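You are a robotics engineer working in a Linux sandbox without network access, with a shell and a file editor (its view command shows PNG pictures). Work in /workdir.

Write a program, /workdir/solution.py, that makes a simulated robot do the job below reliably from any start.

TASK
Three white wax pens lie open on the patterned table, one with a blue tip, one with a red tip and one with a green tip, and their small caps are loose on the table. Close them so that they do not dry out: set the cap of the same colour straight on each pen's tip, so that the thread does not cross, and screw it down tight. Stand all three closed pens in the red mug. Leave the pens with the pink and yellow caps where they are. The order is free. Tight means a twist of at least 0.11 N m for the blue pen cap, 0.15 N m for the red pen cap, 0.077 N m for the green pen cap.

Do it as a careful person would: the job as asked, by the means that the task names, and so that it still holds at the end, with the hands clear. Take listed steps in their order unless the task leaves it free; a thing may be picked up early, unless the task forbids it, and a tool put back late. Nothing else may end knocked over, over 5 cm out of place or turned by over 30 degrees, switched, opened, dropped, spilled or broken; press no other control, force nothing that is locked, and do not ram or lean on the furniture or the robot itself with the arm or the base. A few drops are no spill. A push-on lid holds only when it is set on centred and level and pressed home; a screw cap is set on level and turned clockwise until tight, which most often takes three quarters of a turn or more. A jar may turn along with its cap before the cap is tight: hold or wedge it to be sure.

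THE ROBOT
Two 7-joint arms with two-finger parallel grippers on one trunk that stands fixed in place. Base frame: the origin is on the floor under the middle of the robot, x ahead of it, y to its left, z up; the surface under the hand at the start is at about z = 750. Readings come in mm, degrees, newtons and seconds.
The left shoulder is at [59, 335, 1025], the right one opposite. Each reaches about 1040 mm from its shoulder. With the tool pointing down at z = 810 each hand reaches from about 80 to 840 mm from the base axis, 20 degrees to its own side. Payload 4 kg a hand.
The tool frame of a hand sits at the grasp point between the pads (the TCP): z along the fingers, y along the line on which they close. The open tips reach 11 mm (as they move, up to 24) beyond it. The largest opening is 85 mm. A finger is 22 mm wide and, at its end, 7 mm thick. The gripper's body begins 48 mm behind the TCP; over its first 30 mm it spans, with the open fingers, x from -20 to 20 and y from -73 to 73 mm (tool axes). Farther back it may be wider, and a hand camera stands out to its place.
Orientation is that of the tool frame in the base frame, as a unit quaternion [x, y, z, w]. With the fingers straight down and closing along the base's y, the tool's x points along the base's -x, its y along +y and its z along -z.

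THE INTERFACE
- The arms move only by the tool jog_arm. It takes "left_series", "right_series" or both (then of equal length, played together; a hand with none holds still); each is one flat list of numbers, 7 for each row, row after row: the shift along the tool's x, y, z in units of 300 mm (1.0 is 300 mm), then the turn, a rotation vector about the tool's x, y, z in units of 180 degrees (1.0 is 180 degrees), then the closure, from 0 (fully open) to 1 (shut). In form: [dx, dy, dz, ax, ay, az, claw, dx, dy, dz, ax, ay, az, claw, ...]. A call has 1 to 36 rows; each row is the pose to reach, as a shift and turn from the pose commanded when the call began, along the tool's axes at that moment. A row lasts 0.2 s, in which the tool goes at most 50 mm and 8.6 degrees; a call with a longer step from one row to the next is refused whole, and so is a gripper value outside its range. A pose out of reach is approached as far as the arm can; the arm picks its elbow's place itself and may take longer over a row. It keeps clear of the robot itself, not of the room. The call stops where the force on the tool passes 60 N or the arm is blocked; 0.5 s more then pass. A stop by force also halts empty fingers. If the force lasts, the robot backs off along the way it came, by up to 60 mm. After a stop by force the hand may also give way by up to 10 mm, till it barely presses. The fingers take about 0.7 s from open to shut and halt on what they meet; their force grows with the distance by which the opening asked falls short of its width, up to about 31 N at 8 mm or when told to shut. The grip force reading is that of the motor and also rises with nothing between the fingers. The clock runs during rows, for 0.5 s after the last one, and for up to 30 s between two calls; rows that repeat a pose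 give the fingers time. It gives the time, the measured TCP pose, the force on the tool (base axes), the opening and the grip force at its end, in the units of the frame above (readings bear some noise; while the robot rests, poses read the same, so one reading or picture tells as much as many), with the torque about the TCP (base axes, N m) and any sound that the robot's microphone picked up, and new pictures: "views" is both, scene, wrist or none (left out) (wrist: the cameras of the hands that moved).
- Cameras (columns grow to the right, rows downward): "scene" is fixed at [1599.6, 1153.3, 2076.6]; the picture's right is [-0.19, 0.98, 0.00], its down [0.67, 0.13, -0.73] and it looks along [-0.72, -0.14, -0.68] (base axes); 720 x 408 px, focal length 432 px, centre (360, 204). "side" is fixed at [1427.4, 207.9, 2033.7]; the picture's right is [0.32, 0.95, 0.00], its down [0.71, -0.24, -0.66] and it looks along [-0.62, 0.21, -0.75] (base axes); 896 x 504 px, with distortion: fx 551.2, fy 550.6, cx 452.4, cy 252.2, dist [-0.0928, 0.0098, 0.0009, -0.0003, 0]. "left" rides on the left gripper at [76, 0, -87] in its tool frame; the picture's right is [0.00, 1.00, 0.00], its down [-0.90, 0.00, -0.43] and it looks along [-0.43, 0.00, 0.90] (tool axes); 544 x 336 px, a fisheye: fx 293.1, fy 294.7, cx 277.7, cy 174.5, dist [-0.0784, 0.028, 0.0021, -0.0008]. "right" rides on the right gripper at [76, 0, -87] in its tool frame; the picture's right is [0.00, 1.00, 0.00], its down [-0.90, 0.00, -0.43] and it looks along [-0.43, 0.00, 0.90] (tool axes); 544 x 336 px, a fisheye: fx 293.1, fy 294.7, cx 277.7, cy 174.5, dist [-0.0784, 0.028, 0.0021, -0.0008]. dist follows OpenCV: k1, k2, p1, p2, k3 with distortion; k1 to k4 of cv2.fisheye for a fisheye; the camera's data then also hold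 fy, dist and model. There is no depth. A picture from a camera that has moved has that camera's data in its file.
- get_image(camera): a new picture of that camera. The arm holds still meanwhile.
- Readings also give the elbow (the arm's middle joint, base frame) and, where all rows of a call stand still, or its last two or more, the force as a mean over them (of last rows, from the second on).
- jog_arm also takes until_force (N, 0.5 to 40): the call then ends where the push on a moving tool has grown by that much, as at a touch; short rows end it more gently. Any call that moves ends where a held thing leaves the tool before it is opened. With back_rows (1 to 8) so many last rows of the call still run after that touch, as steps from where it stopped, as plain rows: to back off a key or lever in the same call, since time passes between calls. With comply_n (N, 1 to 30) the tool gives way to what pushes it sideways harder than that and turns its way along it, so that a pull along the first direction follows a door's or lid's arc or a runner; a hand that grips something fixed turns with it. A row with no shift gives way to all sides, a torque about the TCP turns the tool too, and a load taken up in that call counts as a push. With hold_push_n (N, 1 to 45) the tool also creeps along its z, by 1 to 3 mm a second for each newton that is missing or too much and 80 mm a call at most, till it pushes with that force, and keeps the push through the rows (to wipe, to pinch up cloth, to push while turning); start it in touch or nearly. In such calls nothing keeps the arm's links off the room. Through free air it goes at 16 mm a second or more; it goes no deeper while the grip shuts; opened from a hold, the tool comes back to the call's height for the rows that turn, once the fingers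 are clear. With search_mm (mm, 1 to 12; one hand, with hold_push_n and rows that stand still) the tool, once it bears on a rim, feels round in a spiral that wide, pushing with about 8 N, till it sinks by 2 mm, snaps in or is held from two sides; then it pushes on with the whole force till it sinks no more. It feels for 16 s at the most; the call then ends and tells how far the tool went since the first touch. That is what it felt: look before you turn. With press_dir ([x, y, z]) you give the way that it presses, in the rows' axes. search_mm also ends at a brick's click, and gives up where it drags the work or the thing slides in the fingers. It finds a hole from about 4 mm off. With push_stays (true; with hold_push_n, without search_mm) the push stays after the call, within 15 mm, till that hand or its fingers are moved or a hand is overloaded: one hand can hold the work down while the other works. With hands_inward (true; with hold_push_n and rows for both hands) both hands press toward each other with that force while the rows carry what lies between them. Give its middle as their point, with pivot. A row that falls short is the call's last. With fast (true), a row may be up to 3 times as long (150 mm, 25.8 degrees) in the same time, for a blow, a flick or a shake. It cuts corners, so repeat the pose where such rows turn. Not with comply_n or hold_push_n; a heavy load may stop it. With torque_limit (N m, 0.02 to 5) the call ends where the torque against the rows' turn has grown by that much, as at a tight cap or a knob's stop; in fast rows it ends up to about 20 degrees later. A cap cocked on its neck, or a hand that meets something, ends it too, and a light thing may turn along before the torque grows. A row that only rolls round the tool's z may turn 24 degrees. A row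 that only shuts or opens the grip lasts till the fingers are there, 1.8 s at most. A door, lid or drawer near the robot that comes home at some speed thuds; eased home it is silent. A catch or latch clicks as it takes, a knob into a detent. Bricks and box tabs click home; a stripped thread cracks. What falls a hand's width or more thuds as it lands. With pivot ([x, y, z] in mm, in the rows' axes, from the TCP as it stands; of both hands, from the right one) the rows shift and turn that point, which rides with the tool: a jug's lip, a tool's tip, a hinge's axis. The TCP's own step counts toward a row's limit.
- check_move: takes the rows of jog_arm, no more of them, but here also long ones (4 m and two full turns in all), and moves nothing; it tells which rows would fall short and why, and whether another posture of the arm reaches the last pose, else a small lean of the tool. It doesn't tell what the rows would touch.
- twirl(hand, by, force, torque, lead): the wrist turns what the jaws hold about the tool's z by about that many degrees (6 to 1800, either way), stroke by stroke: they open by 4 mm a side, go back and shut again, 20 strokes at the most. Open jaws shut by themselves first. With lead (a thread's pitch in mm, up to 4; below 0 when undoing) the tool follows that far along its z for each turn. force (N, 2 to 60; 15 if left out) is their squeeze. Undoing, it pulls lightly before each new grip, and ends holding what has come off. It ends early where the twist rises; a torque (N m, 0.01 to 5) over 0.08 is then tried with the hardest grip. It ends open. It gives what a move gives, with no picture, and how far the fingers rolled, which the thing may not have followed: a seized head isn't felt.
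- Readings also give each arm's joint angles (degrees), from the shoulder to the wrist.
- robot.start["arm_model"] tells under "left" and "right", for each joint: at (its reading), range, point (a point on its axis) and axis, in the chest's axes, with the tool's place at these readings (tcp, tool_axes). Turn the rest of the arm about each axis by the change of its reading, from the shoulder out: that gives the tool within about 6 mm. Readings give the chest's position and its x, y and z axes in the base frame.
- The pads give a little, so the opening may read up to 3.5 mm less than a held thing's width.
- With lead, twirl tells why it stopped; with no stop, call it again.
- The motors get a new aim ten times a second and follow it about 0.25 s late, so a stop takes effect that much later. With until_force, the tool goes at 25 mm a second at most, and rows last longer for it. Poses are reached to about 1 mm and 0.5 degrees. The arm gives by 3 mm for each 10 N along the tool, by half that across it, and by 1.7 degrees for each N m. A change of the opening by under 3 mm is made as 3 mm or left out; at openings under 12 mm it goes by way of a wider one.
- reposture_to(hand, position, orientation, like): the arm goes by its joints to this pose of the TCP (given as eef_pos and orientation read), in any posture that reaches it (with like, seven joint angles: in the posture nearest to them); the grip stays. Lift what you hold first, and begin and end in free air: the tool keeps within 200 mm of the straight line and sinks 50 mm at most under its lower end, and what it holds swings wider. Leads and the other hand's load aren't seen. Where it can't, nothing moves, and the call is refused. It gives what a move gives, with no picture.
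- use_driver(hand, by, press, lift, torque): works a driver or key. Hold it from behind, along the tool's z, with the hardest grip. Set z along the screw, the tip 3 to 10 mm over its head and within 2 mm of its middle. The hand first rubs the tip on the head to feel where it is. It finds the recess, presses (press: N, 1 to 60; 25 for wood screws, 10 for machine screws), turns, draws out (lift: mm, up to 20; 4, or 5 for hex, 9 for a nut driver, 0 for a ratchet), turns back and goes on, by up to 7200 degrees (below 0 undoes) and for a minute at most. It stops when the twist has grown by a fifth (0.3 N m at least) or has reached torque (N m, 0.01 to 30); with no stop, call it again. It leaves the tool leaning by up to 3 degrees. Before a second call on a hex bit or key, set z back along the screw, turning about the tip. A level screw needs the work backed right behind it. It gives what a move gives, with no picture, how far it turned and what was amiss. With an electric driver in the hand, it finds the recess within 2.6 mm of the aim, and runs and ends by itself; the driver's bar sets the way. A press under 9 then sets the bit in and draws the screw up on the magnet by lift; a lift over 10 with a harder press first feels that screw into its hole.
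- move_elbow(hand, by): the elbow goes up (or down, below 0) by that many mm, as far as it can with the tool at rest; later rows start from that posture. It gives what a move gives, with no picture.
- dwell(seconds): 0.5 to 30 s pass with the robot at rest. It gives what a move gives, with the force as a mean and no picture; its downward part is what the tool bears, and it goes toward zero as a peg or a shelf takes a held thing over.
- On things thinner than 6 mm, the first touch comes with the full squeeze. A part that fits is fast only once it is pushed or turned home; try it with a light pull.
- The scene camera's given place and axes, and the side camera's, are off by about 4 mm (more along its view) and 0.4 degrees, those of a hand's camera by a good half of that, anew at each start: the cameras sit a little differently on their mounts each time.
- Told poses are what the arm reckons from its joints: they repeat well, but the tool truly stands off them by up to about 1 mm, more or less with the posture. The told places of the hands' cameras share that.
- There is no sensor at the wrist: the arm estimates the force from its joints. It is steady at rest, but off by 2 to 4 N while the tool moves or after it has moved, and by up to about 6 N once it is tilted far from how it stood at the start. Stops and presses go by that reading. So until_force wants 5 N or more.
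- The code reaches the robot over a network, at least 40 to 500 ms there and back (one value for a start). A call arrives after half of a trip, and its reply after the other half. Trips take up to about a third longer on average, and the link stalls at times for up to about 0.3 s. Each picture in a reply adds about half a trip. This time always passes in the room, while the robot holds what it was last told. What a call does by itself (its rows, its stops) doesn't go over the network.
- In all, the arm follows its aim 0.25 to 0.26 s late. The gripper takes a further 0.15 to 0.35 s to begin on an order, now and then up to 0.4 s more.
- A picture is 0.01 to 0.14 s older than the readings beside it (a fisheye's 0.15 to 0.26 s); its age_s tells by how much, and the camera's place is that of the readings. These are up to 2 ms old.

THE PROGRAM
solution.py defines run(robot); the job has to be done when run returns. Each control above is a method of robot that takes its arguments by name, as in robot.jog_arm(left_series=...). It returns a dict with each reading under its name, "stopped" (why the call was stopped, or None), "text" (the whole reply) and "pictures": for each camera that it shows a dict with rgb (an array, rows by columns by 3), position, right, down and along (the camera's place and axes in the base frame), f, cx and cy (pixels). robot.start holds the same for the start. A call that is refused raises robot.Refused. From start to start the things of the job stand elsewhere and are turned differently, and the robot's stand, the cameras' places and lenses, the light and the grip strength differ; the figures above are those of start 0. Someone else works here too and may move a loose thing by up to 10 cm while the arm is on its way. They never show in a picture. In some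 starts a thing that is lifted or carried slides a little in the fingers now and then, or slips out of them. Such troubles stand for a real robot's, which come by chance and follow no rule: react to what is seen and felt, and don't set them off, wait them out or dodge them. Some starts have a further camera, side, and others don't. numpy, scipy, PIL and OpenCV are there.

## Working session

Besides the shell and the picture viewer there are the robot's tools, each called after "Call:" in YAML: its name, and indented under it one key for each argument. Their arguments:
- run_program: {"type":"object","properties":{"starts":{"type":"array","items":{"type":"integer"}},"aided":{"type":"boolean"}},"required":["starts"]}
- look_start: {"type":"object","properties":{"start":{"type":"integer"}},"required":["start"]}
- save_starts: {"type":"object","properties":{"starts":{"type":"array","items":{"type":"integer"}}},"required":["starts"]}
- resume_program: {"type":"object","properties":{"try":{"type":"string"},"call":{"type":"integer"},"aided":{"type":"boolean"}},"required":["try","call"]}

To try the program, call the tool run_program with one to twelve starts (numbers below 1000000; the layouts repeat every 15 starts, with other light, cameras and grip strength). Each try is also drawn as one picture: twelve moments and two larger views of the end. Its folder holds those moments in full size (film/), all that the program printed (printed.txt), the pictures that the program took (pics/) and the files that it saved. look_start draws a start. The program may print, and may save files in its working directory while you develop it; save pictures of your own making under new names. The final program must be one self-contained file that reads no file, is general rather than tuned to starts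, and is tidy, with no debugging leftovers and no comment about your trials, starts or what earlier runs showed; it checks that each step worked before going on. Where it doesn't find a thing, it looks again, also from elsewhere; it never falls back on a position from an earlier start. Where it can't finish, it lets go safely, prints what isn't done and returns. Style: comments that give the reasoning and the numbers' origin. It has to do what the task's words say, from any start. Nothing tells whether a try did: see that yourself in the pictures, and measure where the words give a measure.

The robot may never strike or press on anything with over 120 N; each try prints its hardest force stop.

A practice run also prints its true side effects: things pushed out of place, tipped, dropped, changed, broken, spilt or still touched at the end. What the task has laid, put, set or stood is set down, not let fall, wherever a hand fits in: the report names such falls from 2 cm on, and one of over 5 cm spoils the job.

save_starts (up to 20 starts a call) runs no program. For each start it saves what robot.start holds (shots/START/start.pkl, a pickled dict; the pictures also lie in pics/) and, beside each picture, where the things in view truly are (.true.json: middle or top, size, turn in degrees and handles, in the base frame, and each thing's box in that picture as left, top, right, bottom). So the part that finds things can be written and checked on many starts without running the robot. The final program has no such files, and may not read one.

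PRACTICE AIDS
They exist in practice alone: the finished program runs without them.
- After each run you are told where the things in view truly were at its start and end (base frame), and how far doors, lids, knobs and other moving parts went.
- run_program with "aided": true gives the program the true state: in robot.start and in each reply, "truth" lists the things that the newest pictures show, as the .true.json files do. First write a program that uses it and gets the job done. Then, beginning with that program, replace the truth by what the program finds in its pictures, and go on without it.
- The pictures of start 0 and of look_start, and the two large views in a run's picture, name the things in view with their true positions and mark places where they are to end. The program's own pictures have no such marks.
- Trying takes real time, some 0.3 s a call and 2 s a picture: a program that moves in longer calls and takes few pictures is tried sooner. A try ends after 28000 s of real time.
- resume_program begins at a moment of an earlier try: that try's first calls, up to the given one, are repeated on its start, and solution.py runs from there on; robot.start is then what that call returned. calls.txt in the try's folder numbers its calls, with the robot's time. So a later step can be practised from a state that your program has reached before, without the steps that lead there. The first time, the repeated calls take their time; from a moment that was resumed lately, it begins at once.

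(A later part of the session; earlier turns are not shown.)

```bash
cd /workdir && sed -n 1,420p src/c_job.py
```

```text
from b_arms import *  #DBG


# -------------------------------------------------------------------- planning

# Heights of the TCP.
LOW = 865.0             # a load is carried no higher than it needs to be
TRAVEL = 945.0          # the tips pass 50 mm over the pens in the mug
LOOKOUT = 1010.0        # for searching; a pen that hangs from the hand passes 20 mm over them

MIDDLE = np.array([480.0, 60.0, 880.0])     # where both arms work at ease
LEVEL = frame(UP, heading(265))             # the left hand holding a pen tip up: fingers to the right
BARREL_GRIP = 42.0      # from here the left camera sees the pen up to 20 mm past its tip
CAP_GRIP = 33.0         # tool z of a held cap's mouth: its last 10 mm stay in sight

# The hand as balls (x, y, z, radius) in the tool frame, from the robot's
# description: fingers at the approach opening, knuckles, body, wrist, camera.
HAND = np.array([(x, side * y, z, radius) for side in (1, -1) for x, y, z, radius in (
    (6, 23, 17, 6), (-6, 23, 17, 6), (0, 24, 0, 12), (0, 32, -25, 16), (0, 50, -60, 20), (0, 0, -65, 22),
    (0, 0, -110, 42), (0, 0, -170, 45), (0, 0, -240, 48), (0, 0, -310, 50), (78, 8, -96, 24))], float)


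def down(azimuth, pitch=0.0, roll=0.0):
    """Fingers down with the tool's x at this azimuth, then leant toward it and across it."""
    return frame(heading(azimuth), -UP) @ turn([roll, 0, 0]) @ turn([0, pitch, 0])


def azimuth_of(vector):
    return np.degrees(np.arctan2(vector[1], vector[0]))


def at_height(spot, height):
    return np.array([spot[0], spot[1], height])


def cheapest(options):
    """The rest of that tuple whose first item, its cost, is least."""
    return min(options, key=lambda option: option[0])[1:]


def posts(thing):
    """A thing as upright cylinders (x, y, top, radius)."""
    if thing.kind == 'mug':
        return [(*thing.base[:2], PEN_TOPS, MUG_RADIUS)]
    return [(*(thing.at(along) + RADIUS * UP), RADIUS + 2) for along in np.linspace(RADIUS, thing.length - RADIUS, 7)]


def hand(positions, axes):
    """The hand's balls in the base frame, at each of these positions."""
    return np.vstack([np.column_stack([position + HAND[:, :3] @ axes.T, HAND[:, 3]]) for position in positions])


def room(balls, obstacles):
    """The narrowest gap between any of these balls and any of these posts, up to 50 mm."""
    balls, obstacles = np.array(balls), np.reshape(obstacles, (-1, 4))
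    beside = apart(balls[:, None], obstacles) - obstacles[:, 3]
    above = balls[:, None, 2] - obstacles[:, 2]
    return (np.hypot(np.maximum(beside, 0), np.maximum(above, 0)) - balls[:, 3:]).min(initial=50.0)


def approach(pose):
    """Positions on the way to a pose near the table, from the travel height down."""
    position, axes = pose
    return np.linspace(at_height(position - 170 * axes[:, 2], TRAVEL), position, 12)


def crowding(pose, obstacles):
    """A cost, to be weighed against degrees of lean, for coming near other things."""
    gap = room(hand(approach(pose), pose[1]), obstacles)
    return 0.3 * max(0.0, 40 - gap) + 15 * max(0.0, 6 - gap)


def grasps(thing):
    """Ways to take a thing from the table across its axis, as (lean, tool pose)."""
    cap = thing.kind == 'cap'
    if thing.lying:
        azimuth = azimuth_of(thing.axis)
        ways = itertools.product((azimuth, azimuth + 180), range(-30, 31, 15) if cap else range(-40, 41, 8),
                                 (0, 7, -7, 14, -14), [CAP_LENGTH / 2] if cap else [BARREL_GRIP, 14, 70])
    else:
        ways = itertools.product(range(0, 360, 15), (0, 30, 60), [0], [CAP_LENGTH / 2 if cap else 65])
    for azimuth, pitch, roll, length in ways:
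        axes = down(azimuth, pitch, roll)
        # The tips go past the axis by 4.5 mm, or on a lying thing till their
        # lowest corner (8 mm along x, 18 along y) is 3 mm over the table.
        lean = abs(axes[2])
        past = (RADIUS - 3 - 8 * lean[0] - 18 * lean[1]) / lean[2] if thing.lying else 4.5
        depth = CAP_GRIP - length if cap and not thing.lying and not pitch else TIPS - past
        if past > 2.5:
            yield abs(pitch) + 2 * abs(roll), (thing.at(length) - depth * axes[:, 2], axes)


def well_held(side, load):
    """Whether a load sits so that the other hand has room and both cameras see the neck."""
    if load.kind == 'cap':
        return (side == 'right' and angle(load.axis, -UP) < 12
                and abs(load.base[0]) < 8 and TIPS + 4 < load.base[2] < TIPS + 20)
    return side == 'left' and angle(load.axis, [1, 0, 0]) < 14 and abs(load.at(BARREL_GRIP)[0]) < 14


def setting_down(load):
    """How to put a load down: the put-downs that it needs in all, the hand's pitch, and whether it will stand.

    A cap is wanted on its mouth and a pen on its side.  The hand clears the
    table at pitches from -40 to 40, and to 68 at a standing thing, so each
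    put-down can bring a thing a quarter turn nearer to that.
    """
    slant = np.degrees(np.arctan2(load.axis[2], load.axis[0]))
    counts = {90: 1, 0: 2, 180: 2, -90: 3} if load.kind == 'cap' else {0: 1, 180: 1, 90: 2, -90: 3}
    options = []
    for elevation, count in counts.items():
        pitch, standing = (slant + elevation + 180) % 360 - 180, abs(elevation) == 90
        excess = max(0.0, -41 - pitch, pitch - (68 if standing else 41))
        options.append((count + 3 * excess, count, pitch, standing))
    return cheapest(options)


def cap_in_hand(colour, pitch=0.0):
    """An upright cap as the right hand should have it at this pitch, in the tool frame."""
    axis = UP @ down(0, pitch)
    return Thing('cap', colour, np.array([0, 0, CAP_GRIP - 19]) - 19 * axis, axis)


# --------------------------------------------------------------------- the job

class Job(Rig):

    def __init__(self, robot):
        super().__init__(robot)
        self.seen = {}          # by (colour, kind): the things known to be on the table
        self.mistakes = []      # things that a closer look did not bear out
        self.bumps = []         # poses that have not worked
        self.stage = dict.fromkeys(TIGHT, 'open')       # then 'capped', 'tight', 'in the mug'
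        self.twirls = 0         # tries to tighten a cap since it was set on
        for arm in (self.left, self.right):
            self.take_in(View(arm.camera, robot.start['pictures'][arm.side], arm.pose))

    # Finding things

    def take_in(self, view):
        """Note what a view shows on the table, and return that by (colour, kind)."""
        found = {}
        held = [arm.load.key for arm in (self.left, self.right) if arm.load]
        kinds = {'open': ['open pen', 'cap'], 'capped': ['closed pen'], 'tight': ['closed pen'], 'in the mug': []}
        things = [thing for colour, stage in self.stage.items()
                  for thing in things_in(view, colour, kinds[stage] + ['mug'] * (colour == 'red'), self.seen.values())
                  if thing.key not in held]
        for thing in sorted(things, key=lambda thing: (thing.key != MUG, -thing.match)):
            key, old = thing.key, self.seen.get(thing.key)
            thing.match -= self.doubt(view, thing)
            if thing.kind == 'cap' and abs(view.facing(thing)) < 0.6:
                # Seen from the side, both ends look alike.  The guess is put to
                # the test on the approach, which faces the end taken for the top.
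                likely = old.axis if old and old.lying == thing.lying else self.right.shoulder - thing.base
                thing = thing if thing.axis @ likely > 0 else thing.flipped()
            if thing.match < (0.75 if key == MUG else 0.8):     # the handle spoils a mug's outline
                if thing.match > 0.55:
                    self.last_known.setdefault(key, thing.base)
            # Near its old place it is the same thing, perhaps moved; else the better match wins.
            elif not old or thing.match > old.match or key not in found and apart(old.base, thing.base) < 150:
                found[key] = self.seen[key] = thing
        return found

    def doubt(self, view, thing):
        """By how much a match counts less: from afar, after a mistake, in the mug or at its handle."""
        doubt = 0.07 * max(0.0, view.remoteness(thing.base) - 520) / 400
        doubt += 0.04 * sum(wrong.key == thing.key and apart(wrong.base, thing.base) < 30 for wrong in self.mistakes)
        if MUG in self.seen and thing.key != MUG:
            patch = view.pixels(thing.points().mean(axis=0))
            doubt += apart(view.on_level(patch, RIM + 10), self.seen[MUG].base) < MUG_RADIUS
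            if thing.colour == 'red':
                doubt += 0.12 * (apart(view.on_level(patch, TABLE + 70), self.seen[MUG].base) < 80)
        return doubt

    def find(self, colour, kind):
        """A thing where it was last seen; else search the table from above, likely places first."""
        key = colour, kind
        # What has never shown is likely to be beyond the near half, which the resting hands overlook.
        likely = self.last_known.get(key, MIDDLE + [200, 0, 0])
        spots = itertools.product((380, 520, 660), (0, 160, -160, 340, -340))
        for count, spot in enumerate(sorted(spots, key=lambda spot: apart(spot, likely))):
            if key in self.seen:
                break
            arm = self.left if not self.left.load and spot[1] >= 0 else self.right
            # Changing headings take the fingers, and the mug, out of the line of sight.
            azimuth = 180 + arm.sign * (15, 60)[count % 2]
            poses = [(at_height(spot, LOOKOUT), turn(lean * unit(np.cross(at_height(spot, 0) - arm.shoulder, UP)))
                      @ down(azimuth)) for lean in (0, 15, 30)]
            pose = next((pose for pose in poses if arm.reaches(*pose)), None)
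            if pose and not (self.left.load and spot[1] > 200):
                self.travel(arm, pose)
                if not arm.load:
                    arm.open(85)
                self.take_in(arm.view())
        if key not in self.seen:
            raise Trouble(f'the {colour} {kind} is nowhere to be seen')
        return self.seen[key]

    def confirm(self, thing, view):
        """The thing as a new view shows it: someone may have moved it."""
        if thing.key not in self.take_in(view):
            del self.seen[thing.key]
            self.last_known[thing.key] = thing.base
            self.mistakes.append(thing)
            raise Trouble(f'{thing} is not where it was seen')
        return self.seen[thing.key]

    def obstacles(self, but=None):
        return [post for thing in self.seen.values() if thing is not but for post in posts(thing)]

    # Getting about

    def rest(self, arm, out=330.0):
        """Take an empty hand up and out to its own side, where it overlooks the near table."""
        pose = np.array([390.0, arm.sign * out, LOOKOUT]), down(180 + arm.sign * 10)
        if not alike(arm.pose, pose, 20, 10):
            arm.rise(TRAVEL)
            arm.swing(*pose)

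    def travel(self, arm, pose):
        """Swing to a pose, or as far above it as the things on the table demand; the other hand gives way."""
        position, axes = pose
        if alike(arm.pose, pose, 3, 2):
            return
        other = self.right if arm is self.left else self.left
        reached = [position, position - Arm.WRIST * axes[:, 2]] + [arm.pose[0]] * (not other.load)
        out = max(other.sign * point[1] for point in reached) + 230     # two cameras' reach, and 30
        if other.sign * other.pose[0][1] < out - 10:
            if other.load:
                other.line(other.pose[0] * [1, 0, 1] + [0, other.sign * min(out, 480), 0])
            else:
                self.rest(other, max(out, 330))
        height = LOOKOUT if self.hangs(arm) else TRAVEL
        if arm.load and height == TRAVEL and MUG in self.seen:
            # A pen stands out from the fingers by 72 mm at the most.
            if apart(np.linspace(arm.pose[0], position), self.seen[MUG].base).min() > MUG_RADIUS + 80:
                height = LOW
        arm.rise(height)
        arm.swing(at_height(position, max(position[2], height)), axes)

    # Picking up and putting down

    @staticmethod
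    def hangs(arm):
        """Whether the hand has a closed pen by its cap."""
        return bool(arm.load) and arm.load.base[2] > 100

    @staticmethod
    def ready(arm, colour):
        """Whether the hand holds its part of this pen well, as far as is known."""
        return bool(arm.load) and arm.load.colour == colour and arm.load.match > 0 and well_held(arm.side, arm.load)

    def choose_grasp(self, thing):
        """The arm and the pose to take a thing with, and whether that hand is already on the way."""
        obstacles = self.obstacles(but=thing)
        options = []
        for (lean, pose), arm in itertools.product(grasps(thing), (self.left, self.right)):
            if arm.reaches(*pose) and arm.reaches(approach(pose)[0], pose[1]):
                load = thing.into(pose)
                put_downs = (0 if well_held(arm.side, load) else setting_down(load)[0]) + 2 * bool(arm.load)
                bumps = sum(alike(bump, pose, 15, 12) for bump in self.bumps)
                on_the_way = any(alike(arm.pose, (position, pose[1]), 32, 20) for position in approach(pose))
                options.append((100 * put_downs + 40 * bumps + crowding(pose, obstacles) + lean - 5 * on_the_way
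                                + 0.01 * angle(pose[1][:, 0], LEVEL[:, 1]), arm, pose, on_the_way))
        if not options:
            raise Trouble(f'{thing} is out of reach')
        return cheapest(options)

    def pick_up(self, thing):
        """Take a thing from the table, looking at it again from high up and from close by."""
        close, pose = False, None
        try:
            for _ in range(8):
                arm, pose, on_the_way = self.choose_grasp(thing)
                position, axes = pose
                if arm.load:
                    self.put_down(arm)
                    continue
                if not on_the_way:
                    self.travel(arm, (approach(pose)[0], axes))
                else:
                    arm.open(OPEN)
                    arm.line(position - 55 * axes[:, 2], axes)
                    if close:
                        break
                close = on_the_way
                thing = self.confirm(thing, arm.view())
            else:
                raise Trouble(f'the looks at {thing} do not agree')
            if arm.line(position, axes, step=5, until_force=10) and not alike(arm.pose, pose, 4, 5):
                raise Trouble(f'the fingers met something above {thing}')
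            arm.grip(thing)
        except Trouble:
            self.bumps += [pose] if pose else []
            raise
        del self.seen[thing.key]
        arm.rise(max(LOW, position[2] + 60))

    def put_down(self, arm):
        """Stand or lay the held thing on a free spot where both hands reach it."""
        thing, obstacles = arm.load, self.obstacles()
        _, pitch, standing = setting_down(thing)
        options = []
        for x, y, azimuth in itertools.product((-30, 0, 30), range(-160, 121, 40), range(0, 360, 30)):
            axes = down(azimuth, pitch)
            middle = at_height(MIDDLE + [x, y, 0], TABLE + (thing.length / 2 if standing else RADIUS))
            pose = middle - axes @ thing.middle, axes
            if arm.reaches(*pose) and arm.reaches(pose[0] + 170 * UP, axes):
                placed = thing.out_of(pose)
                gap = room(np.array(posts(placed)) - [0, 0, RADIUS, 0], obstacles)
                # A lying cap is taken from the side of its top, which should thus face the shoulder.
                askew = angle(placed.axis, self.right.shoulder - middle)
                options.append((crowding(pose, obstacles) - gap + 0.05 * askew + 0.03 * apart(middle, MIDDLE), *pose))
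        if not options:
            raise Trouble(f'there is no way to put {thing} down')
        position, axes = cheapest(options)
        self.travel(arm, (position + 80 * UP, axes))
        arm.line(position + 25 * UP, axes)
        arm.line(position - 0.5 * UP, axes, step=4, until_force=7)
        self.seen[thing.key] = replace(thing.out_of((position, axes)), match=0.9)
        arm.open(OPEN)
        arm.line(arm.pose[0] - 55 * axes[:, 2])

    def present_pen(self, colour):
        """Turn the pen in the left hand tip up, far enough to the side that the right one gets at the cap."""
        position = MIDDLE.copy()
        if self.stage[colour] == 'open':
            cap = self.seen.get((colour, 'cap'))
            position[1] = min(max(cap.base[1] if cap else 0, MIDDLE[1]) + 230, 480)
        self.travel(self.left, (position, down(azimuth_of(LEVEL[:, 2]))))
        self.left.line(position, LEVEL)

    def fetch_cap(self, colour):
        """Pick up the cap, unless it has slipped from the fingers right on to the pen."""
        if (colour, 'cap') not in self.seen:
            view, pen = self.left.view(), self.left.load.out_of(self.left.pose)
            if view.mean(view.tints[colour] > 0.5, pen.points([(PEN_LENGTH - 7, 9), (PEN_LENGTH + 2, 9)])) > 0.7:
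                self.note_cap(colour, on=True)
                return
        self.pick_up(self.find(colour, 'cap'))

    # Closing a pen

    def note_cap(self, colour, on):
        self.stage[colour], self.twirls = 'capped' if on else 'open', 0
        self.left.load = replace(self.left.load, kind='closed pen' if on else 'open pen')

    @staticmethod
    def check_load(arm):
        """See how the thing sits in the fingers now: it may have slid."""
        thing = fit_held({arm.side: arm.view()}, {arm.side: (arm.pose, arm.load, HELD)})[0][arm.side]
        arm.load = gripped(thing) if thing.match > 0.7 else replace(arm.load, match=0.0)

    def sight(self, cap, freedom):
        """The pen in the left hand and the cap at the right one, in the base frame."""
        arms, pen = (self.left, self.right), replace(self.left.load, kind='open pen')
        things, error = fit_held({arm.side: arm.view() for arm in arms},
                                 {'left': (self.left.pose, pen, HELD), 'right': (self.right.pose, cap, freedom)})
        if min(thing.match for thing in things.values()) < 0.6:
            raise Trouble(f'the {pen.colour} pen and its cap are not both in sight')
        for arm in arms:
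            if arm.load:
                arm.load = replace(gripped(things[arm.side]), kind=arm.load.kind)
        position, axes = self.left.pose
        return things['left'].out_of((position + error, axes)), things['right'].out_of(self.right.pose)

    def over_pen(self, pen, mouth, cap, roll=0.0):
        """The right tool's pose that has the cap on the pen's axis, its mouth at this length.

        With no roll, or half a turn, the two cameras look at the neck at right angles to each other.
        """
        axes = frame(self.left.pose[1][:, 1], -pen.axis) @ turn([0, 0, roll]) @ frame([1, 0, 0], -cap.axis).T
        return pen.at(mouth) - axes @ cap.base, axes

    def set_cap_on(self, colour):
        """Lower the cap over the neck by sight, start the thread with a quarter turn, and tighten it."""
        left, right = self.left, self.right
        for arm in (left, right):
            self.check_load(arm)
            if not self.ready(arm, colour):
                return
        position, axes = self.over_pen(left.load.out_of((MIDDLE, LEVEL)), PEN_LENGTH + 18, right.load)
        if right.pose[0][2] < TRAVEL or apart(right.pose[0], position) > 40:
            self.travel(right, (at_height(position, LOW), axes))
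        right.line(position, axes)
        left.line(MIDDLE, LEVEL)
        pen = left.load.out_of(left.pose)

        # Stops: over the tip, over the neck, just on it, and down on the thread.
        # The arms give 0.45 mm per newton, so a cap that is caught on the neck at
        # the third stop bears only 5 N, too little to tip it in the fingers.
        for mouth, play in ((PEN_LENGTH + 7, 4.0), (NECK_TOP + 3.5, 1.5), (NECK_TOP - 3, 1.5), (MOUTH_SEATED - 1, 1.5)):
            for attempt in range(5):
                if attempt >= 2 and mouth < NECK_TOP:
                    self.wiggle()
                right.line(*self.over_pen(pen, mouth, right.load), step=8 if mouth > NECK_TOP else 2)
                pen, cap = self.sight(right.load, HELD)
                gap = cap.base - pen.at(mouth)
                high, off = gap @ pen.axis, np.linalg.norm(np.cross(gap, pen.axis))
                log(f'   mouth {mouth}: high {high:.2f} off {off:.2f} tilt {angle(cap.axis, pen.axis):.1f}')  #DBG
                if high < 2.0 and off < play and angle(cap.axis, pen.axis) < 3 + play:
                    break
            else:
                raise Trouble(f'the {colour} cap does not go straight on')

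        # Clockwise from above, sinking with the thread.  A quarter turn is half of it.
        poses = [self.over_pen(pen, MOUTH_SEATED - 1 - roll / 90, right.load, roll) for roll in np.linspace(3, 90, 13)]
        right.load = None
        self.note_cap(colour, on=True)
        right.follow(poses)
        right.open(OPEN)
        self.tighten(colour, pen)

    def wiggle(self):
        """Move the right hand round a small spiral, so that a cap caught on the neck's edge drops over it."""
        self.right.play([[*min(count / 8, 1.0) * 1.8 * heading(45 * count) / 300, 0, 0, 0] for count in range(17)]
                        + [[0] * 6])

    def hover(self):
        """Look at the capped pen with the open right hand over it.
```

```bash
cd /workdir && sed -n 420,660p src/c_job.py; cat src/d_debug.py; cat dev/ed.py
```

```text
        """Look at the capped pen with the open right hand over it.

        Returns the pen and the cap, and the cap as that hand should take it.
        """
        right, pen = self.right, self.left.load.out_of(self.left.pose)
        for pitch in (0, 15, 30):
            hold = cap_in_hand(pen.colour, pitch)
            pose = self.over_pen(pen, MOUTH_TIGHT + 35, hold, 180)
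            if right.reaches(*pose):
                break
        right.open(OPEN)
        right.rise(pose[0][2])
        if not alike(right.pose, pose, 250, 100):
            right.swing(pose[0] + 50 * UP, pose[1])
        right.line(*pose)
        cap = Thing('cap', pen.colour, pen.at(MOUTH_TIGHT), pen.axis)
        return *self.sight(cap.into(right.pose), LOOSE), hold

    def tighten(self, colour, pen):
        """Screw the cap down until the wrist feels the twist, and see that it sits straight and home."""
        self.twirls += 1
        self.right.line(*self.over_pen(pen, MOUTH_TIGHT, cap_in_hand(colour), 90), step=8)
        # Well over the task's twist; if the pads slip before that, just over it.
        for margin in (1.6, 1.2):
            reply = self.call('twirl', hand='right', by=300, force=30, torque=margin * TIGHT[colour], lead=3)
            if 'torque' in (reply['stopped'] or ''):
                break
        else:
            raise Trouble(f'the {colour} cap does not come tight')
        pen, cap, _ = self.hover()
        high, crooked = (cap.base - pen.base) @ pen.axis - MOUTH_TIGHT, angle(cap.axis, pen.axis)
        log(f'   closed high {high:.2f} crooked {crooked:.1f}')  #DBG
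        if high > 1.2 or crooked > 6:       # a thread that jams where it begins is 2 mm high
            raise Trouble(f'the {colour} cap sits {high:.1f} mm high and {crooked:.0f} degrees crooked')
        self.stage[colour] = 'tight'

    def mend(self, colour):
        """Tighten a doubtful cap once more; if that has been tried, unscrew it so as to set it on anew."""
        right = self.right
        pen, cap, hold = self.hover()
        if self.twirls < 2 and angle(cap.axis, pen.axis) < 8:
            self.tighten(colour, pen)
            return
        right.line(*self.over_pen(pen, MOUTH_TIGHT, hold, 180), step=8)
        self.call('twirl', hand='right', by=-540, force=30, torque=0.5, lead=-3)
        right.grip(hold.out_of(right.pose))
        if right.line(right.pose[0] + 40 * pen.axis, step=3, until_force=8):
            right.open(OPEN)
            raise Trouble(f'the {colour} cap does not come off')
        self.note_cap(colour, on=False)

    # Standing a pen in the mug

    def watch_mug(self):
        """Take the right hand to where it sees into the mug, slantwise so that its wall shows."""
        mug = self.find(*MUG)
        position = at_height(mug.base - [0, 135, 0], LOOKOUT)
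        pitch = next((pitch for pitch in (0, 15) if self.right.reaches(position, down(0, pitch))), 30)
        self.travel(self.right, (position, down(0, pitch)))
        return mug

    def look_into_mug(self):
        """The mug, and by colour the caps in it, as posts."""
        mug = self.watch_mug()
        view = self.right.view()
        mug = self.confirm(mug, view)
        return mug, {colour: (*cap[:2], PEN_TOPS, RADIUS) for colour, cap in caps_in(view, mug).items()}

    def level_at(self, mug):
        """The level left hand at the mug: turned outward no more than keeps its wrist well within reach."""
        azimuth = next((azimuth for azimuth in range(265, 315, 5)
                        if apart(mug.base - Arm.WRIST * heading(azimuth), self.left.shoulder) < 630), 315)
        return frame(UP, heading(azimuth))

    def carry_to_mug(self):
        """Dip the pen into the mug as deep as the level left hand can, and let the right one go on from there."""
        left, right = self.left, self.right
        right.rise(LOOKOUT)
        expected = self.watch_mug()
        axes = self.level_at(expected)
        over = at_height(expected.base, PEN_TOPS + 15) - axes @ left.load.base
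        left.rise(over[2])
        left.line(over, axes)
        mug, caps = self.look_into_mug()
        if apart(mug.base, expected.base) > 20:
            raise Trouble('the mug has moved')

        # The knuckles reach 20 mm down.  They stay over the rim, or over the other caps where there is no room.
        others, options = list(caps.values()), []
        for out, way, height in itertools.product((0, 8, 16), CIRCLE, (RIM + 23, PEN_TOPS + 23)):
            spot = mug.base + out * way
            position = at_height(spot - axes @ left.load.at(20), height)
            gap = min(MUG_INSIDE - RADIUS - out, room([(*spot, RADIUS), *hand([position], axes)], others))
            options.append((0.2 * height - gap, position))
        position, = cheapest(options)
        left.line(at_height(position, over[2]), axes)
        if left.line(position, axes, step=5, until_force=7):
            left.line(left.pose[0] + 4 * UP)
        pen, _, hold = self.hover()
        right.line(*self.over_pen(pen, MOUTH_TIGHT, hold, 180), step=8)
        right.grip(replace(pen, kind='closed pen'))
        left.open(32)
        left.line(left.pose[0] - 140 * axes[:, 2])
        self.stand_in_mug(mug, caps)

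    def stand_in_mug(self, mug, caps):
        """Lower the pen that hangs from the right hand on to the mug's floor, beside the others, and let go."""
        right, pen, others = self.right, self.right.load, list(caps.values())

        def pose(spot, height, azimuth):
            axes = down(azimuth) @ frame([1, 0, 0], -pen.axis).T
            return at_height(spot, height) - axes @ pen.base, axes

        def foot():
            return pen.out_of(right.pose).base

        # Three pens stand 21 mm from the middle and 36 mm apart, 4 mm from the
        # wall.  The first two leave the side free from which the left hand comes.
        def misfit(spot):
            crowded = max(0.0, 36 - 2 * RADIUS - room([(*spot, RADIUS)], others))
            bumps = sum(apart(pen.out_of(bump).base, spot) < 12 for bump in self.bumps)
            return 3 * crowded + 10 * bumps + 0.1 * abs(angle(spot - mug.base, self.level_at(mug)[:, 2]) - 60)

        def cramp(azimuth):
            position, axes = pose(spot, FLOOR, azimuth)
            gap = min(room(hand([position], axes), others), 15)
            return 0.02 * abs(azimuth - now) - gap + 50 * (not right.reaches(position + 25 * UP, axes))

        spot, now = min(mug.base + 21 * CIRCLE, key=misfit), azimuth_of(right.pose[1][:, 0])
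        best = min(now + np.arange(-90, 91, 10), key=cramp)
        if apart(foot(), mug.base) > MUG_RADIUS:    # it enters nearer the middle, with 9 mm to spare both ways
            right.line(*pose(0.75 * spot + 0.25 * mug.base, PEN_TOPS + 20, now))
        # With the foot 25 mm up, the fingers still pass over the other caps.
        blocked = right.line(*pose(foot(), FLOOR + 25, now), step=5, until_force=7) and foot()[2] > FLOOR + 35
        view = right.view()
        if view.mean(view.teal, mug.points([(MUG_HEIGHT, MUG_INSIDE - 3)])) > 0.05:
            raise Trouble('the cloth shows where the mug should be')
        # A finger that lands on a cap stops the foot 18 mm up; then the hand tries turned a little.
        for azimuth in () if blocked else (best, best + 30, best - 30):
            right.follow([pose(on_the_way, FLOOR + 25, turned) for on_the_way, turned
                          in zip(np.linspace(foot(), spot, 13), np.linspace(now, azimuth, 13))])
            right.line(*pose(spot, FLOOR - 1, azimuth), step=5, until_force=7)
            now = azimuth
            log('   foot', foot() - mug.base, 'turn', now)  #DBG
            if foot()[2] < FLOOR + 8:
                break
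        if foot()[2] > FLOOR + 19:
            self.bumps.append(pose(spot, FLOOR, now))
            raise Trouble(f'{pen} met something on its way into the mug')
        right.open(32)
        self.last_known[pen.key] = mug.base
        right.line(right.pose[0] + 30 * UP, step=10)

    # The whole

    def step(self, colour):
        """Do the next thing for a pen, going by what the hands hold."""
        left, right, stage = self.left, self.right, self.stage[colour]
        kind = 'open pen' if stage == 'open' else 'closed pen'
        if self.hangs(right) and right.load.colour == colour:
            self.stand_in_mug(*self.look_into_mug())
        elif right.load and not (self.ready(right, colour) and self.ready(left, colour)):
            self.put_down(right)
        elif left.load and not self.ready(left, colour):
            self.put_down(left)
        elif not left.load:
            if stage == 'tight' and (colour, kind) not in self.seen and colour in self.look_into_mug()[1]:
                self.stage[colour] = 'in the mug'
            else:
                self.pick_up(self.find(colour, kind))
        elif not left.level:
            self.present_pen(colour)
        elif stage == 'tight':
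            self.carry_to_mug()
        elif stage == 'capped':
            self.mend(colour)
        elif not right.load:
            self.fetch_cap(colour)
        else:
            self.set_cap_on(colour)

    def back_off(self):
        """After a trouble: let things come to rest, and draw the hands clear of them and of each other."""
        self.call('dwell', seconds=1.5)
        for arm in (self.right, self.left):
            position, axes = arm.pose
            if not arm.load:
                arm.open(OPEN)
            if not arm.level and position[2] < LOOKOUT - 10:
                arm.line(position - 25 * axes[:, 2], step=10)
                arm.rise(LOOKOUT + 35 if self.left.level and apart(position, self.left.pose[0]) < 100 else TRAVEL)
            elif arm.level and position[1] < MIDDLE[1] - 20:
                arm.rise(PEN_TOPS + 15 + BARREL_GRIP)
                arm.line(at_height(MIDDLE, arm.pose[0][2]), LEVEL)

    @staticmethod
    def attempt(action, *arguments):
        try:
            action(*arguments)
        except Trouble as trouble:
            print(f'Trouble: {trouble}')
            return False
        return True

    def finish(self, colour):
        """Work on a pen till it stands in the mug.  That takes 6 steps, and up to 7 more for each mishap."""
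        troubles = 0
        for _ in range(40):
            if self.stage[colour] == 'in the mug' or troubles == 6:
                break
            if not self.attempt(self.step, colour):
                troubles += 1
                self.attempt(self.back_off)

    def survey(self, arm):
        self.rest(arm)
        self.take_in(arm.view())

    def run(self):
        for arm in (self.left, self.right):
            self.attempt(self.survey, arm)
        for colour in 2 * list(TIGHT):      # a pen that was given up gets another chance on the emptier table
            self.finish(colour)
        for arm in (self.right, self.left) * 2:
            if arm.load and not self.attempt(self.put_down, arm):
                self.attempt(self.back_off)
        for arm in (self.right, self.left):
            self.attempt(self.rest, arm)
        for colour, stage in self.stage.items():
            if stage == 'in the mug':
                print(f'Done: the {colour} pen is closed tight and stands in the mug')
            else:
                print(f'Not done: the {colour} pen is {"tight but" if stage == "tight" else "not closed tight and"}'
                      ' not seen in the mug')


def run(robot):
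    Job(robot).run()


# ---- debug wrapper
import pickle, time, builtins
np.set_printoptions(precision=1, suppress=True, linewidth=200)
_T = {}
_n = [0, 0]
def log(*a):
    with open('log.txt', 'a') as f: builtins.print(*a, file=f)
def print(*a):
    log('!!', *a)
    if not str(a[0]).startswith('Done'): builtins.print(f'[{_n[0]}]', *a)
_call = Rig.call
def _dbg_call(self, tool, **a):
    _n[0] += 1
    class R:
        Refused = robot_.Refused
    def go(**a):
        rep = getattr(robot_, tool)(**a)
        tr = rep.get('truth')
        if tr:
            for t in (tr['things'] if isinstance(tr, dict) else tr): _T[t['name'] + ('' if 'centre' in t else '_top')] = t
        if tool == 'get_image':
            _n[1] += 1
            d = dict(self.readings); d.pop('arm_model'); d.update(rep); d['T'] = dict(_T); d['stage'] = dict(self.stage)
            d['loads'] = {x.side: x.load and vars(x.load) for x in (self.left, self.right)}
            d['cams'] = {x.side: vars(x.camera) for x in (self.left, self.right)}
            d['seen'] = {k: vars(t) for k, t in self.seen.items()}
            pickle.dump(d, open(f'p{_n[0]:03d}.pkl', 'wb'))
            log(f'  [{_n[0]}] picture', a['camera'])
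        else:
            h = a.get('hand') or ('left' if 'left_series' in a else 'right')
            extra = [l for l in rep['text'].split('\n') if not l.startswith(('left_', 'right_', 'chest', 't:', 'right joints', 'left joints'))]
            log(f'  [{_n[0]}] {rep["t"]} {tool} {h[0]}', np.array(rep[h + '_eef_pos']), 'op', rep['left_opening'], rep['right_opening'], 'F', np.array(rep[h + '_wrist_force']),
                  np.array(rep[h + '_joint angles']).round().astype(int), *extra)
        return rep
    setattr(R, tool, staticmethod(go))
    self.robot = R
    return _call(self, tool, **a)
Rig.call = _dbg_call
def _true(t):
    n = {'cap': t.colour + ' pen cap', 'mug': 'mug_top'}.get(t.kind, t.colour + ' wax pen')
    c = t.at({'cap': 14, 'mug': 7}.get(t.kind, 55.5)); s = f'{t.colour} {t.kind} {c} axis {t.axis.round(2).tolist()} m {t.match:.2f}'
    if n in _T: s += f' ERR {c - _T[n].get("centre", _T[n].get("top"))} yaw {_T[n].get("yaw")} tilt {_T[n].get("tilt")}'
    return s
def _wrap(name, after=None):
    f = getattr(Job, name); static = isinstance(Job.__dict__[name], staticmethod)
    def g(self, *a, **k):
        if not after: log('==', name, *[getattr(x, 'side', x) for x in a if isinstance(x, (str, Arm, Thing))], 'cpu', round(time.process_time()), 'real', round(time.time() - t00))
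        r = f(*a, **k) if static else f(self, *a, **k)
        if after: after(self, r, *a)
        return r
    setattr(Job, name, g)
for n_ in ('pick_up', 'present_pen', 'set_cap_on', 'tighten', 'mend', 'carry_to_mug', 'stand_in_mug', 'put_down', 'back_off'): _wrap(n_)
_wrap('take_in', lambda s, r, *a: [log('      see', _true(t)) for t in r.values()])
_wrap('sight', lambda s, r, *a: [log('      sight', _true(t), 'in hand', t.into(x.pose).base, np.degrees(np.arcsin(t.into(x.pose).axis))) for t, x in zip(r, (s.left, s.right))])
_wrap('check_load', lambda s, r, arm, *a: log('      load', _true(arm.load.out_of(arm.pose)), 'in hand', arm.load.base, np.degrees(np.arcsin(arm.load.axis))))
_wrap('look_into_mug', lambda s, r: log('      in mug', *[f"{c} {np.array(p[:2]) - r[0].base[:2]}" + (f" ERR {np.array(p[:2]) - _T[c + ' pen cap']['centre'][:2]} tilt {_T[c + ' pen cap']['tilt']}" if c + ' pen cap' in _T else '') for c, p in r[1].items()]))
_run = run
def run(robot):
    global robot_, t00
    robot_, t00 = robot, time.time()
    _run(robot)
class F:
    def __init__(s,n): s.n='/workdir/src/'+n; s.s=open(s.n).read()
    def sub(s,a,b):
        assert s.s.count(a)==1,(s.s.count(a),a)
        s.s=s.s.replace(a,b); return s
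    def span(s,a,b,new):
        i=s.s.index(a); j=s.s.index(b,i); s.s=s.s[:i]+new+s.s[j:]; return s
    def save(s): open(s.n,'w').write(s.s)
```

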